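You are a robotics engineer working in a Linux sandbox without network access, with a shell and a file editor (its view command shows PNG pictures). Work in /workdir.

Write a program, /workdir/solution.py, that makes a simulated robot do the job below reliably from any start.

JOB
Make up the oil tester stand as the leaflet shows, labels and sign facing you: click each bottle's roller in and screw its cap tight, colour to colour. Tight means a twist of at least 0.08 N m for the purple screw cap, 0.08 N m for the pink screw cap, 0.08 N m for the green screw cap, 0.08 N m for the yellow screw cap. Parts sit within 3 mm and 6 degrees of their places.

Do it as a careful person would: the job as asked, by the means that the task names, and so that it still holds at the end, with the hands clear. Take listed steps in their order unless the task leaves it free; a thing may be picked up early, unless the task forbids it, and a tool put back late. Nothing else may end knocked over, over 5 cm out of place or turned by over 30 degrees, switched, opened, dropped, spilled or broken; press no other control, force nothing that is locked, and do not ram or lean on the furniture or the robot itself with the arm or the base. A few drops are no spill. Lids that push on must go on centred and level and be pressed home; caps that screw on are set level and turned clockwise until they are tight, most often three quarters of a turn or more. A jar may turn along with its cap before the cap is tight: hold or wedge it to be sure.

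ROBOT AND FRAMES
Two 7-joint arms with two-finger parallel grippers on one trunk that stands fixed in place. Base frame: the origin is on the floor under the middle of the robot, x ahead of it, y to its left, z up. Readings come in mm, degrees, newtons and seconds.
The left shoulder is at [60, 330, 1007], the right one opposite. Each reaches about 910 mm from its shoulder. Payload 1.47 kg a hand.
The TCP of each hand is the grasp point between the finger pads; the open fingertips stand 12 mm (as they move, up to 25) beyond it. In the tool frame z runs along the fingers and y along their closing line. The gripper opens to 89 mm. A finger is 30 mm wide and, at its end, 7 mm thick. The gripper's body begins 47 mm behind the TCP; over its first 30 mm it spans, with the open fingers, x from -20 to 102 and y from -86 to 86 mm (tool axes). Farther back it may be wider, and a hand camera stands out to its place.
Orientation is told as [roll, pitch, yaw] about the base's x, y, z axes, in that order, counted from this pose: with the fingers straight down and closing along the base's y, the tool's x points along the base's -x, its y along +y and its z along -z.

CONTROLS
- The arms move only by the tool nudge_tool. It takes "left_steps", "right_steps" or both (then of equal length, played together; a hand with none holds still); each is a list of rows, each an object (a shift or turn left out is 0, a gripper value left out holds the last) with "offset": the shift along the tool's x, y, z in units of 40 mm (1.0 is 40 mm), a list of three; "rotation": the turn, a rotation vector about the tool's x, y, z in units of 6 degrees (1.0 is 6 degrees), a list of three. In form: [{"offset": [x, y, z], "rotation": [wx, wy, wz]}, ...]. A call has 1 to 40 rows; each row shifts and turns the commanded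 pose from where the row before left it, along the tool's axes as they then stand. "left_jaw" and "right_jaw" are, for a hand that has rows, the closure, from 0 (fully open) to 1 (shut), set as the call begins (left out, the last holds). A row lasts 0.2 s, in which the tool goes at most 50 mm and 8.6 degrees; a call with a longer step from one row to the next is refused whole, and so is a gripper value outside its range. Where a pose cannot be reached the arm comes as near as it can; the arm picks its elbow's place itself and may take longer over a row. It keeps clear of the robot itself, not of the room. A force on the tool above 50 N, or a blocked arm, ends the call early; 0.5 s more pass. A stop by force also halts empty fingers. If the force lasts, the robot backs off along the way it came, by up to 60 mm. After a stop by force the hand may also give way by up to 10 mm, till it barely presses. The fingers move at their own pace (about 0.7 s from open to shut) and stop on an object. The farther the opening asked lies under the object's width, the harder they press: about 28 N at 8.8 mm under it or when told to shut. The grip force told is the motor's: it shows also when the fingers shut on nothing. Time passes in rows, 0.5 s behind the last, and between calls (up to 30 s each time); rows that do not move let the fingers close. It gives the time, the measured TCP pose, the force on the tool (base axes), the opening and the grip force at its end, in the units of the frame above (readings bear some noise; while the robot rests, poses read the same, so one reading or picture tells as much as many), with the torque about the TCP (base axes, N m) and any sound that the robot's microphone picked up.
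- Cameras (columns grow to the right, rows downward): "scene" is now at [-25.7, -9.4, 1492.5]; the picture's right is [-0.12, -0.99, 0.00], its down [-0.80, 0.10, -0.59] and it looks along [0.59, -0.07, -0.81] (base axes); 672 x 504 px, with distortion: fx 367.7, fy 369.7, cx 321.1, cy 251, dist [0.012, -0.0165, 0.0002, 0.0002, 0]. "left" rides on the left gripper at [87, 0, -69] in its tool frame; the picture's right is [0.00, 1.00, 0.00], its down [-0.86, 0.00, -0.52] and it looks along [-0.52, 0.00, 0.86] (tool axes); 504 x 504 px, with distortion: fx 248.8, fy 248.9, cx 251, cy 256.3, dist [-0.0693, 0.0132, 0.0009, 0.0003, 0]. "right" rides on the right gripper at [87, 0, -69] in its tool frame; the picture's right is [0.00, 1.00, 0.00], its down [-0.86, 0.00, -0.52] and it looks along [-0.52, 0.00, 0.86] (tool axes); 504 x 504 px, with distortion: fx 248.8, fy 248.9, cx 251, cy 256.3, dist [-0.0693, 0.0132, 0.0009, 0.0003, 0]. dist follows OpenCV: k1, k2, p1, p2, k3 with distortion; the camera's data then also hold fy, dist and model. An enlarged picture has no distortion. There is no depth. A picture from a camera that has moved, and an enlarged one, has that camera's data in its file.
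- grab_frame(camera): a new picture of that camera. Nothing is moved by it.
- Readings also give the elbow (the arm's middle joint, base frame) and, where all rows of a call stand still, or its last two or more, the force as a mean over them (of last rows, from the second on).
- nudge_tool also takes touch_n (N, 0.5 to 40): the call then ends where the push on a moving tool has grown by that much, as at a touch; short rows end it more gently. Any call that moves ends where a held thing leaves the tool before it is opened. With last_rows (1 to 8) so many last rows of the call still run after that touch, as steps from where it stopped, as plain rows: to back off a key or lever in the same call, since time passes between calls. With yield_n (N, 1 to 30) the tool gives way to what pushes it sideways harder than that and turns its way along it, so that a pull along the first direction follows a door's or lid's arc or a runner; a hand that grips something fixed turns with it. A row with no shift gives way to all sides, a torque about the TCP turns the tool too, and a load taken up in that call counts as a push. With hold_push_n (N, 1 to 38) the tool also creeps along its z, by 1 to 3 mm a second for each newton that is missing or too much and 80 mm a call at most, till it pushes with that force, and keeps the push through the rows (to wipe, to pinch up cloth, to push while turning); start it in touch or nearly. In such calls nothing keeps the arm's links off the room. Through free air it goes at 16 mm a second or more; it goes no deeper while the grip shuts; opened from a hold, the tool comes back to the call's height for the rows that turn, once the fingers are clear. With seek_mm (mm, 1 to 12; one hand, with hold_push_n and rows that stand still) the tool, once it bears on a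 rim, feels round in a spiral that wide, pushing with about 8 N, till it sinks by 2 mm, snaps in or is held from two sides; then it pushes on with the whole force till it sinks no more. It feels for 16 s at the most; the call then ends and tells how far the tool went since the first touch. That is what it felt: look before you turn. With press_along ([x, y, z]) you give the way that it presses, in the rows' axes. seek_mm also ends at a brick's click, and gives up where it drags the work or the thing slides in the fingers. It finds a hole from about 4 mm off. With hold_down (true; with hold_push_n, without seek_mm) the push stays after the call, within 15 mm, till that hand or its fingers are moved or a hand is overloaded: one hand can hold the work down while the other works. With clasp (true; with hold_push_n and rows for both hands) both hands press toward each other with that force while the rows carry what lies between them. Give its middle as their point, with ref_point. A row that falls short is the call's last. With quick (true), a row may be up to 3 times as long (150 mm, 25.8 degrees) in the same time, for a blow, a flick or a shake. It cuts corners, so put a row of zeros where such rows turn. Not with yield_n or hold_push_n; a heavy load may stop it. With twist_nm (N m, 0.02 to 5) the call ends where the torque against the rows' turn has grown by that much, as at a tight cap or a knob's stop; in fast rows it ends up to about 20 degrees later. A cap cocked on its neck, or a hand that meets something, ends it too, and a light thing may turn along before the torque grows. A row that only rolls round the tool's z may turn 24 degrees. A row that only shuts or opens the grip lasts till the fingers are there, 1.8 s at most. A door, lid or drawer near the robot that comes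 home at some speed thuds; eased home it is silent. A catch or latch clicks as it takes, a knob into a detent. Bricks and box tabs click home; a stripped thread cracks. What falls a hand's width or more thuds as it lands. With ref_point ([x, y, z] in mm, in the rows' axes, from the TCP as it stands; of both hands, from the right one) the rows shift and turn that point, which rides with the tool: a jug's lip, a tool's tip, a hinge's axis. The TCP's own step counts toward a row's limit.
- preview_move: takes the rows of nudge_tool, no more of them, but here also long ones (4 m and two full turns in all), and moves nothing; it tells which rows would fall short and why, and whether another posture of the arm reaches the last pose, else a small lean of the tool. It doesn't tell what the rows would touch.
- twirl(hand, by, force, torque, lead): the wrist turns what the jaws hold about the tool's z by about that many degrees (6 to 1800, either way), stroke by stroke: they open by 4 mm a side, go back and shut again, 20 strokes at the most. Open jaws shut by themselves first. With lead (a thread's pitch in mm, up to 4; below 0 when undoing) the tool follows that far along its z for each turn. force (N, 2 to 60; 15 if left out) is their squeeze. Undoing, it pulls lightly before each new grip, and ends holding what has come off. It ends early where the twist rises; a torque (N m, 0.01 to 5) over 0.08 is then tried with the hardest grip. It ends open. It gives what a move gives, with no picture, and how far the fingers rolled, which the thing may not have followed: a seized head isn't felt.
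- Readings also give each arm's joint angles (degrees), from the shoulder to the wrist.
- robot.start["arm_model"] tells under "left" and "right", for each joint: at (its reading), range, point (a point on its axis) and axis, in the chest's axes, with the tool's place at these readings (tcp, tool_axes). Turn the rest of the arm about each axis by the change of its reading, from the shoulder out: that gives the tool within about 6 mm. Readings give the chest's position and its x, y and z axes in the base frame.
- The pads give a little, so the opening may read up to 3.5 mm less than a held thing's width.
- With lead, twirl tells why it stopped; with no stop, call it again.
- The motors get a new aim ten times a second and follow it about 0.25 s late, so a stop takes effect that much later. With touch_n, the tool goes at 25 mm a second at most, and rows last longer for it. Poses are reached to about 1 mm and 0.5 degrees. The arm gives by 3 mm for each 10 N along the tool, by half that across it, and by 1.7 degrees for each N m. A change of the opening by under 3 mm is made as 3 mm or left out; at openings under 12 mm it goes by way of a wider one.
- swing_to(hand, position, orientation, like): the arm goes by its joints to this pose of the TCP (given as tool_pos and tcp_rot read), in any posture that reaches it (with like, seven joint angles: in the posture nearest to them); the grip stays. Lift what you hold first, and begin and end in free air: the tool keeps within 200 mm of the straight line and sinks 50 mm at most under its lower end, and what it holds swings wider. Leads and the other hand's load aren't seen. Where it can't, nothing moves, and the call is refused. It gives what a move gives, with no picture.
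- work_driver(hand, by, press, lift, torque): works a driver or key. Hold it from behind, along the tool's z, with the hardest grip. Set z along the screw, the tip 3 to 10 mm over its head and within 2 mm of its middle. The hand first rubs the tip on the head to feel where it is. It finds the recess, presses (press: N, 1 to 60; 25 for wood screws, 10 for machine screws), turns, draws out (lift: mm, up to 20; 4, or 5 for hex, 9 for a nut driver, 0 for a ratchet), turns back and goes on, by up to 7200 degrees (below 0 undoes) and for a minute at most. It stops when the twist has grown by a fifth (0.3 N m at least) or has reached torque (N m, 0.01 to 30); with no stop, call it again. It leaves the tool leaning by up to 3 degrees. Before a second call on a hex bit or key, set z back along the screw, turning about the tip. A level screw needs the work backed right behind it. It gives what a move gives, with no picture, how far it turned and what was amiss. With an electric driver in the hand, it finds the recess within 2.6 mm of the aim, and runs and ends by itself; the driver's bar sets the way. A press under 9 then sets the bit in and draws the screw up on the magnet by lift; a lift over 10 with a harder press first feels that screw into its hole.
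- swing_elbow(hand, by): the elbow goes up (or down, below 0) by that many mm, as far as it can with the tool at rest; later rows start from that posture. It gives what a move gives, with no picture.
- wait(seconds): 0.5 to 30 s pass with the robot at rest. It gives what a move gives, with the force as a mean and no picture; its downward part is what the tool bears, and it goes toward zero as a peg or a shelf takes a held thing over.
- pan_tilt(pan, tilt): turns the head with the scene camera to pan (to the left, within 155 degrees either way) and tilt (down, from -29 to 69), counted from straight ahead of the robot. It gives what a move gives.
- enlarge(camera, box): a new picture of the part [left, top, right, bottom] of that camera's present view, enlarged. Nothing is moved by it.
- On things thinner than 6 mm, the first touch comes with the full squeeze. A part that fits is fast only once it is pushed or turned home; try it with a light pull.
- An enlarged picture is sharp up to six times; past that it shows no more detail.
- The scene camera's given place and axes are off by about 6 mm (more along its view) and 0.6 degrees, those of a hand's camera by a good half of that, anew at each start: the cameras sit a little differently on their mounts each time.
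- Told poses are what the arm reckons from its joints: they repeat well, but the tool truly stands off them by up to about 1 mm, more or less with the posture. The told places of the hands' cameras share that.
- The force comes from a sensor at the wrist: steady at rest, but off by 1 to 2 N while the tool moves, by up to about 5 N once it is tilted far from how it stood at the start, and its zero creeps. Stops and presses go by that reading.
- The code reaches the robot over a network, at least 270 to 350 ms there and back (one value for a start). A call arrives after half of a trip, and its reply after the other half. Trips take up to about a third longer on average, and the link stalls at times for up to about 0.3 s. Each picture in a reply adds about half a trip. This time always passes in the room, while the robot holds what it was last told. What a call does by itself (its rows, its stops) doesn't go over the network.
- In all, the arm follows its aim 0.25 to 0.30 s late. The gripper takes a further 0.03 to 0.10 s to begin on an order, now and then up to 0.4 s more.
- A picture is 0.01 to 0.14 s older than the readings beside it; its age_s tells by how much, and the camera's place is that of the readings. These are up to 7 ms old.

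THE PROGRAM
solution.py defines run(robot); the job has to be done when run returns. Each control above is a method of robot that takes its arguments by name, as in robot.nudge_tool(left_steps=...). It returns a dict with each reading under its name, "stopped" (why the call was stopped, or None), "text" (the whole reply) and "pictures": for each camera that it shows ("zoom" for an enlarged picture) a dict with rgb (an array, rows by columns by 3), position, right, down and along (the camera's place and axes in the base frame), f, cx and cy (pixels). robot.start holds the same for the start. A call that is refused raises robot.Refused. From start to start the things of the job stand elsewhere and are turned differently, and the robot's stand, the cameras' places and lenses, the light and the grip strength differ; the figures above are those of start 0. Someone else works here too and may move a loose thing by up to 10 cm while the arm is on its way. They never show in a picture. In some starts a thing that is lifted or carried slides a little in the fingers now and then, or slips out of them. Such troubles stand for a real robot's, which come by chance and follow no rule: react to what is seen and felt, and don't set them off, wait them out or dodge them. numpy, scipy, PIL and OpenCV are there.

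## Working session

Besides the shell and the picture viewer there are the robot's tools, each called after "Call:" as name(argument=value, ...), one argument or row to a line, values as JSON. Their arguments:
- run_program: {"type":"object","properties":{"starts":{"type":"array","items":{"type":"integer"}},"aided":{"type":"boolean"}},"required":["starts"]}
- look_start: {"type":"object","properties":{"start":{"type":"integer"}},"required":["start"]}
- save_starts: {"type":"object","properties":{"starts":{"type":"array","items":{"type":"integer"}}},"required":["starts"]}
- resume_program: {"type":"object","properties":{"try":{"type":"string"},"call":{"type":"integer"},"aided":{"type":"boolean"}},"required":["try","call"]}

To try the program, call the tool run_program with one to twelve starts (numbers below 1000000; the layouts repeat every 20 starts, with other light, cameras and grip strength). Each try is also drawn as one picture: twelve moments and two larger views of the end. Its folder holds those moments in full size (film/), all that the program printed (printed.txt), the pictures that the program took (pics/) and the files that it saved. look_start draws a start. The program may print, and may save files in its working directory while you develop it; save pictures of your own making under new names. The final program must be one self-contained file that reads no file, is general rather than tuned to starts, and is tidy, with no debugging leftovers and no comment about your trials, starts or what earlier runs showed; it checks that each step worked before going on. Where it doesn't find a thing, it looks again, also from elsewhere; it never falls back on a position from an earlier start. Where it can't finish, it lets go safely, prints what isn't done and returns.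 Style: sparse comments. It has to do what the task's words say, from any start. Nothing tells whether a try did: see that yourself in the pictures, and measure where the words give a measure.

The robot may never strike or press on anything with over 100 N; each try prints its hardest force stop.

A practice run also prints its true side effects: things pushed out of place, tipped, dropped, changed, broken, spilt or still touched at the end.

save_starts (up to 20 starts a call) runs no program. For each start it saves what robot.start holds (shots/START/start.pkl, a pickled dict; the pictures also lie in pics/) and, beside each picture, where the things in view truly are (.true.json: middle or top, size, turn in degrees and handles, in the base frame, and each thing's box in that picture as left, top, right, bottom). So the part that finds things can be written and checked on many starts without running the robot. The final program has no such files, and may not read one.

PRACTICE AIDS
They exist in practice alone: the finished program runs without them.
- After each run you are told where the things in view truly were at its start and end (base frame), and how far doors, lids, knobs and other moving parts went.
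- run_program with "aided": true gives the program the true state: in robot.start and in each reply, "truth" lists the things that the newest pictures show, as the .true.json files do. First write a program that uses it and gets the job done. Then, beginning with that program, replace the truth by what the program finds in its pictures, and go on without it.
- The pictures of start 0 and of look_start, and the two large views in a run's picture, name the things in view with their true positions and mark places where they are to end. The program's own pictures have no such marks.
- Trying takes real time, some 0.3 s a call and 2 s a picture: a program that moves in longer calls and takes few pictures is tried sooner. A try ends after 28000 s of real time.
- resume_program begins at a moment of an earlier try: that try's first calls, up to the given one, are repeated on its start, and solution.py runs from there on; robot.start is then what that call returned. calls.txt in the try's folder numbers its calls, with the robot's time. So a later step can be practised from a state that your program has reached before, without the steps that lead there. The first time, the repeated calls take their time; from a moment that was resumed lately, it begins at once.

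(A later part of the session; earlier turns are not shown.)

Call:
run_program(
  starts=[100,101,102,103,104,105,106,107,108,109,110,111],
  aided=false,
)

```text
start 100: the program ran to its end; ended at 2600 s after 1296 calls; force stops 0; side effects: none; picture: runs/051_start100/film.png
truly, at the start (base frame, mm): calm blend bottle middle [732.0, -200.0, 787.0], turned -76.0 degrees; love blend bottle middle [735.0, -275.0, 787.0], turned -112.0 degrees; luck blend bottle middle [732.0, 220.0, 787.0], turned -99.0 degrees; joy blend bottle middle [735.0, 295.0, 787.0], turned -63.0 degrees; oil sign middle [809.0, 255.0, 813.0], turned -90.0 degrees; scent strip holder middle [802.0, -235.0, 788.0], turned 0.0 degrees; purple roller middle [602.0, 225.0, 764.0], turned 0.0 degrees; purple screw cap middle [665.0, -270.0, 766.0], turned 0.0 degrees; pink roller middle [602.0, -260.0, 764.0], turned 0.0 degrees; pink screw cap middle [665.0, 220.0, 766.0], turned 0.0 degrees; green roller middle [602.0, -205.0, 764.0], turned 0.0 degrees; green screw cap middle [665.0, 290.0, 766.0], turned 0.0 degrees; yellow roller middle [602.0, 280.0, 764.0], turned 0.0 degrees; yellow screw cap middle [665.0, -200.0, 766.0], turned 0.0 degrees
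truly, at the end (base frame, mm): calm blend bottle middle [719.0, 125.0, 797.0], turned -93.0 degrees; love blend bottle middle [718.0, 67.0, 797.0], turned -92.0 degrees; luck blend bottle middle [718.0, 9.0, 797.0], turned -92.0 degrees; joy blend bottle middle [718.0, -49.0, 797.0], turned -92.0 degrees; oil sign middle [796.0, 255.0, 767.0], turned -89.0 degrees; scent strip holder middle [731.0, -106.0, 804.0], turned 74.0 degrees; purple roller middle [719.0, 125.0, 839.0], turned -36.0 degrees; purple screw cap middle [719.0, 125.0, 839.0], turned 77.0 degrees; pink roller middle [718.0, 67.0, 839.0], turned 14.0 degrees; pink screw cap middle [718.0, 67.0, 839.0], turned 145.0 degrees; green roller middle [718.0, 9.0, 839.0], turned 25.0 degrees; green screw cap middle [718.0, 9.0, 839.0], turned 31.0 degrees; yellow roller middle [718.0, -49.0, 839.0], turned -32.0 degrees; yellow screw cap middle [718.0, -49.0, 839.0], turned 81.0 degrees; moon t-shirt middle [785.0, 531.0, 775.0], its own corners (two of the hem, then the upper outer ends) [[810.0, 471.0, 741.0], [763.0, 522.0, 741.0], [797.0, 635.0, 742.0], [825.0, 555.0, 741.0]], the middle of its top edge [806.0, 547.0, 817.0], 17% lying open; oil work board middle [702.0, 10.0, 753.0], turned -90.0 degrees
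Not done: the sign; stopped in row 2 (right hand): the arm was blocked; the commanded pose is now the measured one.
[pink-cap p84: the grip missed] [holder p123: it won't go in] [sign p132: the left arm can't rea] [sign p142: the arm was blocked; t] [sign p152: the arm was blocked; t] [sign p162: the arm was blocked; t] [sign p172: the arm was blocked (h] ...18 end t2600 calls 1296 pics 282 real 1549

start 101: the program ran to its end; ended at 1545 s after 708 calls; force stops 0; side effects: none; picture: runs/051_start101/film.png
truly, at the start (base frame, mm): calm blend bottle middle [732.0, -200.0, 787.0], turned -76.0 degrees; love blend bottle middle [735.0, -275.0, 787.0], turned -112.0 degrees; luck blend bottle middle [732.0, 220.0, 787.0], turned -99.0 degrees; joy blend bottle middle [735.0, 295.0, 787.0], turned -63.0 degrees; oil sign middle [809.0, 255.0, 813.0], turned -90.0 degrees; scent strip holder middle [802.0, -235.0, 788.0], turned 0.0 degrees; purple roller middle [602.0, 225.0, 764.0], turned 0.0 degrees; purple screw cap middle [665.0, -270.0, 766.0], turned 0.0 degrees; pink roller middle [602.0, -260.0, 764.0], turned 0.0 degrees; pink screw cap middle [665.0, 220.0, 766.0], turned 0.0 degrees; green roller middle [602.0, -205.0, 764.0], turned 0.0 degrees; green screw cap middle [665.0, 290.0, 766.0], turned 0.0 degrees; yellow roller middle [602.0, 280.0, 764.0], turned 0.0 degrees; yellow screw cap middle [665.0, -200.0, 766.0], turned 0.0 degrees
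truly, at the end (base frame, mm): calm blend bottle middle [720.0, 124.0, 797.0], turned -93.0 degrees; love blend bottle middle [719.0, 66.0, 797.0], turned -92.0 degrees; luck blend bottle middle [719.0, 8.0, 797.0], turned -92.0 degrees; joy blend bottle middle [719.0, -50.0, 797.0], turned -92.0 degrees; oil sign middle [776.0, 36.0, 825.0], turned -90.0 degrees; scent strip holder middle [733.0, -110.0, 804.0], turned 75.0 degrees; purple roller middle [720.0, 124.0, 839.0], turned -20.0 degrees; purple screw cap middle [720.0, 124.0, 839.0], turned 78.0 degrees; pink roller middle [719.0, 66.0, 839.0], turned 29.0 degrees; pink screw cap middle [719.0, 66.0, 839.0], turned 36.0 degrees; green roller middle [719.0, 8.0, 839.0], turned 25.0 degrees; green screw cap middle [719.0, 8.0, 839.0], turned 32.0 degrees; yellow roller middle [719.0, -50.0, 839.0], turned -32.0 degrees; yellow screw cap middle [719.0, -50.0, 839.0], turned 80.0 degrees; moon t-shirt middle [785.0, 531.0, 775.0], its own corners (two of the hem, then the upper outer ends) [[810.0, 471.0, 741.0], [763.0, 522.0, 741.0], [797.0, 635.0, 742.0], [825.0, 555.0, 741.0]], the middle of its top edge [806.0, 547.0, 817.0], 17% lying open; oil work board middle [702.0, 10.0, 753.0], turned -90.0 degrees
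[yellow-cap p93: the grip missed]  end t1545 calls 708 pics 111 real 951

start 102: the program ran to its end; ended at 1717 s after 794 calls; force stops 0; side effects: none; picture: runs/051_start102/film.png
truly, at the start (base frame, mm): calm blend bottle middle [732.0, -200.0, 787.0], turned -76.0 degrees; love blend bottle middle [735.0, -275.0, 787.0], turned -112.0 degrees; luck blend bottle middle [732.0, 220.0, 787.0], turned -99.0 degrees; joy blend bottle middle [735.0, 295.0, 787.0], turned -63.0 degrees; oil sign middle [809.0, 255.0, 813.0], turned -90.0 degrees; scent strip holder middle [802.0, -235.0, 788.0], turned 0.0 degrees; purple roller middle [602.0, 225.0, 764.0], turned 0.0 degrees; purple screw cap middle [665.0, -270.0, 766.0], turned 0.0 degrees; pink roller middle [602.0, -260.0, 764.0], turned 0.0 degrees; pink screw cap middle [665.0, 220.0, 766.0], turned 0.0 degrees; green roller middle [602.0, -205.0, 764.0], turned 0.0 degrees; green screw cap middle [665.0, 290.0, 766.0], turned 0.0 degrees; yellow roller middle [602.0, 280.0, 764.0], turned 0.0 degrees; yellow screw cap middle [665.0, -200.0, 766.0], turned 0.0 degrees; moon t-shirt middle [785.0, 531.0, 775.0], its own corners (two of the hem, then the upper outer ends) [[810.0, 471.0, 741.0], [763.0, 522.0, 741.0], [797.0, 635.0, 742.0], [825.0, 555.0, 741.0]], the middle of its top edge [806.0, 547.0, 817.0], 17% lying open; door middle [0.0, -672.0, 999.0], turned to 0.0 degrees (shut 0.0, open 100.0)
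truly, at the end (base frame, mm): calm blend bottle middle [718.0, 124.0, 797.0], turned -92.0 degrees; love blend bottle middle [718.0, 66.0, 797.0], turned -93.0 degrees; luck blend bottle middle [718.0, 8.0, 797.0], turned -92.0 degrees; joy blend bottle middle [718.0, -50.0, 797.0], turned -92.0 degrees; oil sign middle [774.0, 37.0, 825.0], turned -90.0 degrees; scent strip holder middle [731.0, -109.0, 804.0], turned 75.0 degrees; purple roller middle [718.0, 124.0, 839.0], turned -19.0 degrees; purple screw cap middle [718.0, 124.0, 839.0], turned 76.0 degrees; pink screw cap middle [718.0, 66.0, 839.0], turned 35.0 degrees; green screw cap middle [718.0, 8.0, 839.0], turned 32.0 degrees; yellow roller middle [718.0, -50.0, 839.0], turned -57.0 degrees; yellow screw cap middle [718.0, -50.0, 839.0], turned 81.0 degrees; moon t-shirt middle [785.0, 531.0, 775.0], its own corners (two of the hem, then the upper outer ends) [[810.0, 471.0, 741.0], [763.0, 522.0, 741.0], [797.0, 635.0, 742.0], [825.0, 555.0, 741.0]], the middle of its top edge [806.0, 547.0, 817.0], 17% lying open; oil work board middle [702.0, 10.0, 753.0], turned -90.0 degrees; tester stand middle [736.0, 9.0, 764.0], turned -90.0 degrees
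truly, parts that move: door turns from 0 (shut) to 100 (open) degrees: 0 at the start, 0 to 0 on the way, 0 at the end
[purple-cap p88: the grip missed]  end t1717 calls 794 pics 125 real 1206

start 103: the program ran to its end; ended at 1528 s after 753 calls; force stops 0; side effects: none; picture: runs/051_start103/film.png
truly, at the start (base frame, mm): calm blend bottle middle [732.0, -200.0, 787.0], turned -76.0 degrees; love blend bottle middle [735.0, -275.0, 787.0], turned -112.0 degrees; luck blend bottle middle [732.0, 220.0, 787.0], turned -99.0 degrees; joy blend bottle middle [735.0, 295.0, 787.0], turned -63.0 degrees; oil sign middle [809.0, 255.0, 813.0], turned -90.0 degrees; scent strip holder middle [802.0, -235.0, 788.0], turned 0.0 degrees; purple roller middle [602.0, 225.0, 764.0], turned 0.0 degrees; purple screw cap middle [665.0, -270.0, 766.0], turned 0.0 degrees; pink roller middle [602.0, -260.0, 764.0], turned 0.0 degrees; pink screw cap middle [665.0, 220.0, 766.0], turned 0.0 degrees; green roller middle [602.0, -205.0, 764.0], turned 0.0 degrees; green screw cap middle [665.0, 290.0, 766.0], turned 0.0 degrees; yellow roller middle [602.0, 280.0, 764.0], turned 0.0 degrees; yellow screw cap middle [665.0, -200.0, 766.0], turned 0.0 degrees
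truly, at the end (base frame, mm): calm blend bottle middle [720.0, 124.0, 797.0], turned -92.0 degrees; love blend bottle middle [720.0, 66.0, 797.0], turned -93.0 degrees; luck blend bottle middle [720.0, 8.0, 797.0], turned -92.0 degrees; joy blend bottle middle [720.0, -50.0, 797.0], turned -93.0 degrees; oil sign middle [777.0, 38.0, 825.0], turned -90.0 degrees; scent strip holder middle [734.0, -108.0, 804.0], turned 75.0 degrees; purple roller middle [720.0, 124.0, 839.0], turned 9.0 degrees; purple screw cap middle [720.0, 124.0, 839.0], turned 78.0 degrees; pink roller middle [720.0, 66.0, 839.0], turned 28.0 degrees; pink screw cap middle [720.0, 66.0, 839.0], turned 35.0 degrees; green roller middle [720.0, 8.0, 839.0], turned 3.0 degrees; green screw cap middle [720.0, 8.0, 839.0], turned 32.0 degrees; yellow roller middle [720.0, -50.0, 839.0], turned -33.0 degrees; yellow screw cap middle [720.0, -50.0, 839.0], turned 81.0 degrees; moon t-shirt middle [785.0, 531.0, 775.0], its own corners (two of the hem, then the upper outer ends) [[810.0, 471.0, 741.0], [763.0, 522.0, 741.0], [797.0, 635.0, 742.0], [825.0, 555.0, 741.0]], the middle of its top edge [806.0, 547.0, 817.0], 17% lying open; oil work board middle [702.0, 10.0, 753.0], turned -90.0 degrees
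[yellow-cap p98: it doesn't sit right i]  end t1528 calls 753 pics 120 real 963

start 104: the program ran to its end; ended at 1628 s after 733 calls; force stops 0; side effects: none; picture: runs/051_start104/film.png
truly, at the start (base frame, mm): calm blend bottle middle [732.0, -200.0, 787.0], turned -76.0 degrees; love blend bottle middle [735.0, -275.0, 787.0], turned -112.0 degrees; luck blend bottle middle [732.0, 220.0, 787.0], turned -99.0 degrees; joy blend bottle middle [735.0, 295.0, 787.0], turned -63.0 degrees; oil sign middle [809.0, 255.0, 813.0], turned -90.0 degrees; scent strip holder middle [802.0, -235.0, 788.0], turned 0.0 degrees; purple roller middle [602.0, 225.0, 764.0], turned 0.0 degrees; purple screw cap middle [665.0, -270.0, 766.0], turned 0.0 degrees; pink roller middle [602.0, -260.0, 764.0], turned 0.0 degrees; pink screw cap middle [665.0, 220.0, 766.0], turned 0.0 degrees; green roller middle [602.0, -205.0, 764.0], turned 0.0 degrees; green screw cap middle [665.0, 290.0, 766.0], turned 0.0 degrees; yellow roller middle [602.0, 280.0, 764.0], turned 0.0 degrees; yellow screw cap middle [665.0, -200.0, 766.0], turned 0.0 degrees
truly, at the end (base frame, mm): calm blend bottle middle [719.0, 124.0, 797.0], turned -92.0 degrees; love blend bottle middle [719.0, 66.0, 797.0], turned -92.0 degrees; luck blend bottle middle [719.0, 8.0, 797.0], turned -92.0 degrees; joy blend bottle middle [719.0, -50.0, 797.0], turned -92.0 degrees; oil sign middle [775.0, 38.0, 825.0], turned -90.0 degrees; scent strip holder middle [733.0, -109.0, 804.0], turned 75.0 degrees; purple roller middle [719.0, 124.0, 839.0], turned -19.0 degrees; purple screw cap middle [719.0, 124.0, 839.0], turned 77.0 degrees; pink screw cap middle [719.0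, 66.0, 839.0], turned 36.0 degrees; green screw cap middle [719.0, 8.0, 839.0], turned 32.0 degrees; yellow roller middle [719.0, -50.0, 839.0], turned -32.0 degrees; yellow screw cap middle [719.0, -50.0, 839.0], turned 81.0 degrees; moon t-shirt middle [785.0, 531.0, 775.0], its own corners (two of the hem, then the upper outer ends) [[810.0, 471.0, 741.0], [763.0, 522.0, 741.0], [797.0, 635.0, 742.0], [825.0, 555.0, 741.0]], the middle of its top edge [806.0, 547.0, 817.0], 17% lying open; oil work board middle [702.0, 10.0, 753.0], turned -90.0 degrees; tester stand middle [737.0, 9.0, 764.0], turned -90.0 degrees
[pink-bottle p27: the held thing left th]  end t1628 calls 733 pics 118 real 1110

start 105: the program ran to its end; ended at 49 s after 27 calls; force stops 0; side effects: none; picture: runs/051_start105/film.png
truly, at the start (base frame, mm): calm blend bottle middle [732.0, -200.0, 787.0], turned -76.0 degrees; love blend bottle middle [735.0, -275.0, 787.0], turned -112.0 degrees; luck blend bottle middle [732.0, 220.0, 787.0], turned -99.0 degrees; joy blend bottle middle [735.0, 295.0, 787.0], turned -63.0 degrees; oil sign middle [809.0, 255.0, 813.0], turned -90.0 degrees; scent strip holder middle [802.0, -235.0, 788.0], turned 0.0 degrees; purple roller middle [602.0, 225.0, 764.0], turned 0.0 degrees; purple screw cap middle [665.0, -270.0, 766.0], turned 0.0 degrees; pink roller middle [602.0, -260.0, 764.0], turned 0.0 degrees; pink screw cap middle [665.0, 220.0, 766.0], turned 0.0 degrees; green roller middle [602.0, -205.0, 764.0], turned 0.0 degrees; green screw cap middle [665.0, 290.0, 766.0], turned 0.0 degrees; yellow roller middle [602.0, 280.0, 764.0], turned 0.0 degrees; yellow screw cap middle [665.0, -200.0, 766.0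], turned 0.0 degrees
truly, at the end (base frame, mm): calm blend bottle middle [732.0, -200.0, 787.0], turned -76.0 degrees; love blend bottle middle [735.0, -275.0, 787.0], turned -112.0 degrees; luck blend bottle middle [732.0, 220.0, 787.0], turned -99.0 degrees; joy blend bottle middle [735.0, 295.0, 787.0], turned -63.0 degrees; oil sign middle [809.0, 255.0, 813.0], turned -90.0 degrees; scent strip holder middle [802.0, -235.0, 788.0], turned 0.0 degrees; purple roller middle [602.0, 225.0, 764.0], turned 0.0 degrees; purple screw cap middle [665.0, -270.0, 766.0], turned 0.0 degrees; pink roller middle [602.0, -260.0, 764.0], turned 0.0 degrees; pink screw cap middle [665.0, 220.0, 766.0], turned 0.0 degrees; green roller middle [602.0, -205.0, 764.0], turned 0.0 degrees; green screw cap middle [665.0, 290.0, 766.0], turned 0.0 degrees; yellow roller middle [602.0, 280.0, 764.0], turned 0.0 degrees; yellow screw cap middle [665.0, -200.0, 766.0], turned 0.0 degrees; tester stand middle [737.0, 10.0, 764.0], turned -90.0 degrees; oil work board middle [702.0, 10.0, 753.0], turned -90.0 degrees
Nothing is done: the stand isn't to be seen.
 end t49 calls 27 pics 11 real 25

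start 106: the program ran to its end; ended at 1507 s after 666 calls; force stops 0; side effects: none; picture: runs/051_start106/film.png
truly, at the start (base frame, mm): calm blend bottle middle [732.0, -200.0, 787.0], turned -76.0 degrees; love blend bottle middle [735.0, -275.0, 787.0], turned -112.0 degrees; luck blend bottle middle [732.0, 220.0, 787.0], turned -99.0 degrees; joy blend bottle middle [735.0, 295.0, 787.0], turned -63.0 degrees; oil sign middle [809.0, 255.0, 813.0], turned -90.0 degrees; scent strip holder middle [802.0, -235.0, 788.0], turned 0.0 degrees; purple roller middle [602.0, 225.0, 764.0], turned 0.0 degrees; purple screw cap middle [665.0, -270.0, 766.0], turned 0.0 degrees; pink roller middle [602.0, -260.0, 764.0], turned 0.0 degrees; pink screw cap middle [665.0, 220.0, 766.0], turned 0.0 degrees; green roller middle [602.0, -205.0, 764.0], turned 0.0 degrees; green screw cap middle [665.0, 290.0, 766.0], turned 0.0 degrees; yellow roller middle [602.0, 280.0, 764.0], turned 0.0 degrees; yellow screw cap middle [665.0, -200.0, 766.0], turned 0.0 degrees; door middle [0.0, -672.0, 999.0], turned to 0.0 degrees (shut 0.0, open 100.0)
truly, at the end (base frame, mm): calm blend bottle middle [720.0, 125.0, 797.0], turned -92.0 degrees; love blend bottle middle [720.0, 67.0, 797.0], turned -93.0 degrees; luck blend bottle middle [720.0, 9.0, 797.0], turned -92.0 degrees; joy blend bottle middle [720.0, -49.0, 797.0], turned -93.0 degrees; oil sign middle [776.0, 37.0, 825.0], turned -90.0 degrees; scent strip holder middle [734.0, -109.0, 804.0], turned 75.0 degrees; purple roller middle [720.0, 125.0, 839.0], turned -20.0 degrees; purple screw cap middle [720.0, 125.0, 839.0], turned 77.0 degrees; pink roller middle [720.0, 67.0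, 839.0], turned 29.0 degrees; pink screw cap middle [720.0, 67.0, 839.0], turned 35.0 degrees; green roller middle [720.0, 9.0, 839.0], turned 25.0 degrees; green screw cap middle [720.0, 9.0, 839.0], turned 32.0 degrees; yellow roller middle [720.0, -49.0, 839.0], turned -33.0 degrees; yellow screw cap middle [720.0, -49.0, 839.0], turned 81.0 degrees; moon t-shirt middle [785.0, 531.0, 775.0], its own corners (two of the hem, then the upper outer ends) [[810.0, 471.0, 741.0], [763.0, 522.0, 741.0], [797.0, 635.0, 742.0], [825.0, 555.0, 741.0]], the middle of its top edge [806.0, 547.0, 817.0], 17% lying open; oil work board middle [702.0, 10.0, 753.0], turned -90.0 degrees
truly, parts that move: door turns from 0 (shut) to 100 (open) degrees: 0 at the start, 0 to 0 on the way, 0 at the end
 end t1507 calls 666 pics 108 real 946

start 107: the program ran to its end; ended at 1506 s after 686 calls; force stops 0; side effects: none; picture: runs/051_start107/film.png
truly, at the start (base frame, mm): calm blend bottle middle [732.0, -200.0, 787.0], turned -76.0 degrees; love blend bottle middle [735.0, -275.0, 787.0], turned -112.0 degrees; luck blend bottle middle [732.0, 220.0, 787.0], turned -99.0 degrees; joy blend bottle middle [735.0, 295.0, 787.0], turned -63.0 degrees; oil sign middle [809.0, 255.0, 813.0], turned -90.0 degrees; scent strip holder middle [802.0, -235.0, 788.0], turned 0.0 degrees; purple roller middle [602.0, 225.0, 764.0], turned 0.0 degrees; purple screw cap middle [665.0, -270.0, 766.0], turned 0.0 degrees; pink roller middle [602.0, -260.0, 764.0], turned 0.0 degrees; pink screw cap middle [665.0, 220.0, 766.0], turned 0.0 degrees; green roller middle [602.0, -205.0, 764.0], turned 0.0 degrees; green screw cap middle [665.0, 290.0,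 766.0], turned 0.0 degrees; yellow roller middle [602.0, 280.0, 764.0], turned 0.0 degrees; yellow screw cap middle [665.0, -200.0, 766.0], turned 0.0 degrees; moon t-shirt middle [785.0, 531.0, 775.0], its own corners (two of the hem, then the upper outer ends) [[810.0, 471.0, 741.0], [763.0, 522.0, 741.0], [797.0, 635.0, 742.0], [825.0, 555.0, 741.0]], the middle of its top edge [806.0, 547.0, 817.0], 17% lying open
truly, at the end (base frame, mm): calm blend bottle middle [719.0, 124.0, 797.0], turned -92.0 degrees; love blend bottle middle [719.0, 66.0, 797.0], turned -92.0 degrees; luck blend bottle middle [719.0, 8.0, 797.0], turned -93.0 degrees; joy blend bottle middle [719.0, -50.0, 797.0], turned -92.0 degrees; oil sign middle [776.0, 39.0, 825.0], turned -90.0 degrees; scent strip holder middle [732.0, -108.0, 804.0], turned 75.0 degrees; purple roller middle [719.0, 124.0, 839.0], turned -20.0 degrees; purple screw cap middle [719.0, 124.0, 839.0], turned 86.0 degrees; pink screw cap middle [719.0, 66.0, 839.0], turned 36.0 degrees; green screw cap middle [719.0, 8.0, 839.0], turned 32.0 degrees; yellow roller middle [719.0, -50.0, 839.0], turned -32.0 degrees; yellow screw cap middle [719.0, -50.0, 839.0], turned 80.0 degrees; moon t-shirt middle [785.0, 531.0, 775.0], its own corners (two of the hem, then the upper outer ends) [[810.0, 471.0, 741.0], [763.0, 522.0, 741.0], [797.0, 635.0, 742.0], [825.0, 555.0, 741.0]], the middle of its top edge [806.0, 547.0, 817.0], 17% lying open; oil work board middle [702.0, 10.0, 753.0], turned -90.0 degrees; tester stand middle [737.0, 9.0, 764.0], turned -90.0 degrees
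[purple-cap p74: the grip missed]  end t1506 calls 686 pics 111 real 943

start 108: the program ran to its end; ended at 1769 s after 811 calls; force stops 0; side effects: none; picture: runs/051_start108/film.png
truly, at the start (base frame, mm): calm blend bottle middle [732.0, -200.0, 787.0], turned -76.0 degrees; love blend bottle middle [735.0, -275.0, 787.0], turned -112.0 degrees; luck blend bottle middle [732.0, 220.0, 787.0], turned -99.0 degrees; joy blend bottle middle [735.0, 295.0, 787.0], turned -63.0 degrees; oil sign middle [809.0, 255.0, 813.0], turned -90.0 degrees; scent strip holder middle [802.0, -235.0, 788.0], turned 0.0 degrees; purple roller middle [602.0, 225.0, 764.0], turned 0.0 degrees; purple screw cap middle [665.0, -270.0, 766.0], turned 0.0 degrees; pink roller middle [602.0, -260.0, 764.0], turned 0.0 degrees; pink screw cap middle [665.0, 220.0, 766.0], turned 0.0 degrees; green roller middle [602.0, -205.0, 764.0], turned 0.0 degrees; green screw cap middle [665.0, 290.0, 766.0], turned 0.0 degrees; yellow roller middle [602.0, 280.0, 764.0], turned 0.0 degrees; yellow screw cap middle [665.0, -200.0, 766.0], turned 0.0 degrees; door middle [0.0, -672.0, 999.0], turned to 0.0 degrees (shut 0.0, open 100.0)
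truly, at the end (base frame, mm): calm blend bottle middle [719.0, 125.0, 797.0], turned -92.0 degrees; love blend bottle middle [719.0, 67.0, 797.0], turned -93.0 degrees; luck blend bottle middle [719.0, 9.0, 797.0], turned -93.0 degrees; joy blend bottle middle [719.0, -49.0, 797.0], turned -92.0 degrees; oil sign middle [776.0, 38.0, 825.0], turned -90.0 degrees; scent strip holder middle [733.0, -107.0, 804.0], turned 75.0 degrees; purple roller middle [719.0, 125.0, 839.0], turned -20.0 degrees; purple screw cap middle [719.0, 125.0, 839.0], turned 77.0 degrees; pink screw cap middle [719.0, 67.0, 839.0], turned 38.0 degrees; green screw cap middle [719.0, 9.0, 839.0], turned 31.0 degrees; yellow roller middle [719.0, -49.0, 839.0], turned -32.0 degrees; yellow screw cap middle [719.0, -49.0, 839.0], turned 81.0 degrees; moon t-shirt middle [785.0, 531.0, 775.0], its own corners (two of the hem, then the upper outer ends) [[810.0, 471.0, 741.0], [763.0, 522.0, 741.0], [797.0, 635.0, 742.0], [825.0, 555.0, 741.0]], the middle of its top edge [806.0, 547.0, 817.0], 17% lying open; oil work board middle [702.0, 10.0, 753.0], turned -90.0 degrees; tester stand middle [737.0, 10.0, 764.0], turned -90.0 degrees
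truly, parts that move: door turns from 0 (shut) to 100 (open) degrees: 0 at the start, 0 to 0 on the way, 0 at the end
[yellow-bottle p46: the left arm can't rea]  end t1768 calls 811 pics 126 real 1118

start 109: the program ran to its end; ended at 1591 s after 750 calls; force stops 0; side effects: none; picture: runs/051_start109/film.png
truly, at the start (base frame, mm): calm blend bottle middle [732.0, -200.0, 787.0], turned -76.0 degrees; love blend bottle middle [735.0, -275.0, 787.0], turned -112.0 degrees; luck blend bottle middle [732.0, 220.0, 787.0], turned -99.0 degrees; joy blend bottle middle [735.0, 295.0, 787.0], turned -63.0 degrees; oil sign middle [809.0, 255.0, 813.0], turned -90.0 degrees; scent strip holder middle [802.0, -235.0, 788.0], turned 0.0 degrees; purple roller middle [602.0, 225.0, 764.0], turned 0.0 degrees; purple screw cap middle [665.0, -270.0, 766.0], turned 0.0 degrees; pink roller middle [602.0, -260.0, 764.0], turned 0.0 degrees; pink screw cap middle [665.0, 220.0, 766.0], turned 0.0 degrees; green roller middle [602.0, -205.0, 764.0], turned 0.0 degrees; green screw cap middle [665.0, 290.0, 766.0], turned 0.0 degrees; yellow roller middle [602.0, 280.0, 764.0], turned 0.0 degrees; yellow screw cap middle [665.0, -200.0, 766.0], turned 0.0 degrees; oil work board middle [702.0, 10.0, 753.0], turned -90.0 degrees; tester stand middle [737.0, 10.0, 764.0], turned -90.0 degrees
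truly, at the end (base frame, mm): calm blend bottle middle [719.0, 125.0, 797.0], turned -92.0 degrees; love blend bottle middle [719.0, 67.0, 797.0], turned -93.0 degrees; luck blend bottle middle [719.0, 9.0, 797.0], turned -92.0 degrees; joy blend bottle middle [719.0, -49.0, 797.0], turned -93.0 degrees; oil sign middle [776.0, 39.0, 825.0], turned -90.0 degrees; scent strip holder middle [733.0, -107.0, 804.0], turned 75.0 degrees; purple roller middle [719.0, 125.0, 839.0], turned -19.0 degrees; purple screw cap middle [719.0, 125.0, 839.0], turned 78.0 degrees; pink roller middle [719.0, 67.0, 839.0], turned 28.0 degrees; pink screw cap middle [719.0, 67.0, 839.0], turned 35.0 degrees; green roller middle [719.0, 9.0, 839.0], turned 25.0 degrees; green screw cap middle [719.0, 9.0, 839.0], turned 32.0 degrees; yellow roller middle [719.0, -49.0, 839.0], turned -32.0 degrees; yellow screw cap middle [719.0, -49.0, 839.0], turned 81.0 degrees; moon t-shirt middle [785.0, 531.0, 775.0], its own corners (two of the hem, then the upper outer ends) [[810.0, 471.0, 741.0], [763.0, 522.0, 741.0], [797.0, 635.0, 742.0], [825.0, 555.0, 741.0]], the middle of its top edge [806.0, 547.0, 817.0], 17% lying open; oil work board middle [702.0, 10.0, 753.0], turned -90.0 degrees
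 end t1591 calls 750 pics 119 real 1022

start 110: the program ran to its end; ended at 1495 s after 685 calls; force stops 0; side effects: none; picture: runs/051_start110/film.png
truly, at the start (base frame, mm): calm blend bottle middle [732.0, -200.0, 787.0], turned -76.0 degrees; love blend bottle middle [735.0, -275.0, 787.0], turned -112.0 degrees; luck blend bottle middle [732.0, 220.0, 787.0], turned -99.0 degrees; joy blend bottle middle [735.0, 295.0, 787.0], turned -63.0 degrees; oil sign middle [809.0, 255.0, 813.0], turned -90.0 degrees; scent strip holder middle [802.0, -235.0, 788.0], turned 0.0 degrees; purple roller middle [602.0, 225.0, 764.0], turned 0.0 degrees; purple screw cap middle [665.0, -270.0, 766.0], turned 0.0 degrees; pink roller middle [602.0, -260.0, 764.0], turned 0.0 degrees; pink screw cap middle [665.0, 220.0, 766.0], turned 0.0 degrees; green roller middle [602.0, -205.0, 764.0], turned 0.0 degrees; green screw cap middle [665.0, 290.0, 766.0], turned 0.0 degrees; yellow roller middle [602.0, 280.0, 764.0], turned 0.0 degrees; yellow screw cap middle [665.0, -200.0, 766.0], turned 0.0 degrees; door middle [0.0, -672.0, 999.0], turned to 0.0 degrees (shut 0.0, open 100.0)
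truly, at the end (base frame, mm): calm blend bottle middle [720.0, 125.0, 797.0], turned -92.0 degrees; love blend bottle middle [720.0, 67.0, 797.0], turned -92.0 degrees; luck blend bottle middle [720.0, 9.0, 797.0], turned -92.0 degrees; joy blend bottle middle [720.0, -49.0, 797.0], turned -92.0 degrees; oil sign middle [776.0, 38.0, 825.0], turned -90.0 degrees; scent strip holder middle [734.0, -109.0, 804.0], turned 74.0 degrees; purple roller middle [720.0, 125.0, 839.0], turned -19.0 degrees; purple screw cap middle [720.0, 125.0, 839.0], turned 77.0 degrees; pink screw cap middle [720.0, 67.0, 839.0], turned 37.0 degrees; green screw cap middle [720.0, 9.0, 839.0], turned 32.0 degrees; yellow roller middle [720.0, -49.0, 839.0], turned -32.0 degrees; yellow screw cap middle [720.0, -49.0, 839.0], turned 81.0 degrees; moon t-shirt middle [785.0, 531.0, 775.0], its own corners (two of the hem, then the upper outer ends) [[810.0, 471.0, 741.0], [763.0, 522.0, 741.0], [797.0, 635.0, 742.0], [825.0, 555.0, 741.0]], the middle of its top edge [806.0, 547.0, 817.0], 17% lying open; oil work board middle [702.0, 10.0, 753.0], turned -90.0 degrees; tester stand middle [738.0, 10.0, 764.0], turned -90.0 degrees
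truly, parts that move: door turns from 0 (shut) to 100 (open) degrees: 0 at the start, 0 to 0 on the way, 0 at the end
 end t1495 calls 685 pics 111 real 980

start 111: the program ran to its end; ended at 1471 s after 686 calls; force stops 0; side effects: none; picture: runs/051_start111/film.png
truly, at the start (base frame, mm): calm blend bottle middle [732.0, -200.0, 787.0], turned -76.0 degrees; love blend bottle middle [735.0, -275.0, 787.0], turned -112.0 degrees; luck blend bottle middle [732.0, 220.0, 787.0], turned -99.0 degrees; joy blend bottle middle [735.0, 295.0, 787.0], turned -63.0 degrees; oil sign middle [809.0, 255.0, 813.0], turned -90.0 degrees; scent strip holder middle [802.0, -235.0, 788.0], turned 0.0 degrees; purple roller middle [602.0, 225.0, 764.0], turned 0.0 degrees; purple screw cap middle [665.0, -270.0, 766.0], turned 0.0 degrees; pink roller middle [602.0, -260.0, 764.0], turned 0.0 degrees; pink screw cap middle [665.0, 220.0, 766.0], turned 0.0 degrees; green roller middle [602.0, -205.0, 764.0], turned 0.0 degrees; green screw cap middle [665.0, 290.0, 766.0], turned 0.0 degrees; yellow roller middle [602.0, 280.0, 764.0], turned 0.0 degrees; yellow screw cap middle [665.0, -200.0, 766.0], turned 0.0 degrees
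truly, at the end (base frame, mm): calm blend bottle middle [718.0, 125.0, 797.0], turned -92.0 degrees; love blend bottle middle [718.0, 67.0, 797.0], turned -92.0 degrees; luck blend bottle middle [718.0, 9.0, 797.0], turned -92.0 degrees; joy blend bottle middle [718.0, -49.0, 797.0], turned -93.0 degrees; oil sign middle [775.0, 38.0, 825.0], turned -90.0 degrees; scent strip holder middle [731.0, -106.0, 804.0], turned 75.0 degrees; purple roller middle [718.0, 125.0, 839.0], turned -19.0 degrees; purple screw cap middle [718.0, 125.0, 839.0], turned 77.0 degrees; pink screw cap middle [718.0, 67.0, 839.0], turned 36.0 degrees; green screw cap middle [718.0, 9.0, 839.0], turned 32.0 degrees; yellow roller middle [718.0, -49.0, 839.0], turned -32.0 degrees; yellow screw cap middle [718.0, -49.0, 839.0], turned 81.0 degrees; moon t-shirt middle [785.0, 531.0, 775.0], its own corners (two of the hem, then the upper outer ends) [[810.0, 471.0, 741.0], [763.0, 522.0, 741.0], [797.0, 635.0, 742.0], [825.0, 555.0, 741.0]], the middle of its top edge [806.0, 547.0, 817.0], 17% lying open; oil work board middle [702.0, 10.0, 753.0], turned -90.0 degrees; tester stand middle [736.0, 10.0, 764.0], turned -90.0 degrees
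 end t1471 calls 686 pics 108 real 890
```

```bash
cd /workdir; wc -l src/*.py; cat runs/051_start105/log.txt | head -80; cat runs/051_start105/calls.txt | head -60
```

```text
  119 src/1_geometry.py
  146 src/2_pictures.py
   88 src/3_calib.py
  273 src/4_parts.py
  221 src/5_arm.py
  739 src/6_job.py
 1586 total
  calibrate c13 p5 True P[ 1.  -1.2  0.8] yaw-0.0 axis[ 0.2  0.  57.3]
  survey SETBACK the stand isn't to be seen
1 1.5 s nudge_tool
2 4.2 s nudge_tool
3 8.1 s swing_to
4 12.5 s swing_to
5 13.8 s pan_tilt
6 14.1 s enlarge
7 18.9 s nudge_tool
8 20.6 s nudge_tool
9 20.9 s enlarge
10 21.4 s enlarge
11 23.6 s nudge_tool
12 23.9 s enlarge
13 24.4 s enlarge
14 27.4 s nudge_tool
15 27.7 s enlarge
16 31.0 s nudge_tool
17 32.2 s swing_to
18 35.5 s nudge_tool
19 35.8 s enlarge
20 38.8 s nudge_tool
21 39.1 s enlarge
22 42.8 s nudge_tool
23 43.1 s enlarge
24 45.9 s nudge_tool
25 46.2 s enlarge
26 48.8 s nudge_tool
27 49.1 s enlarge
```

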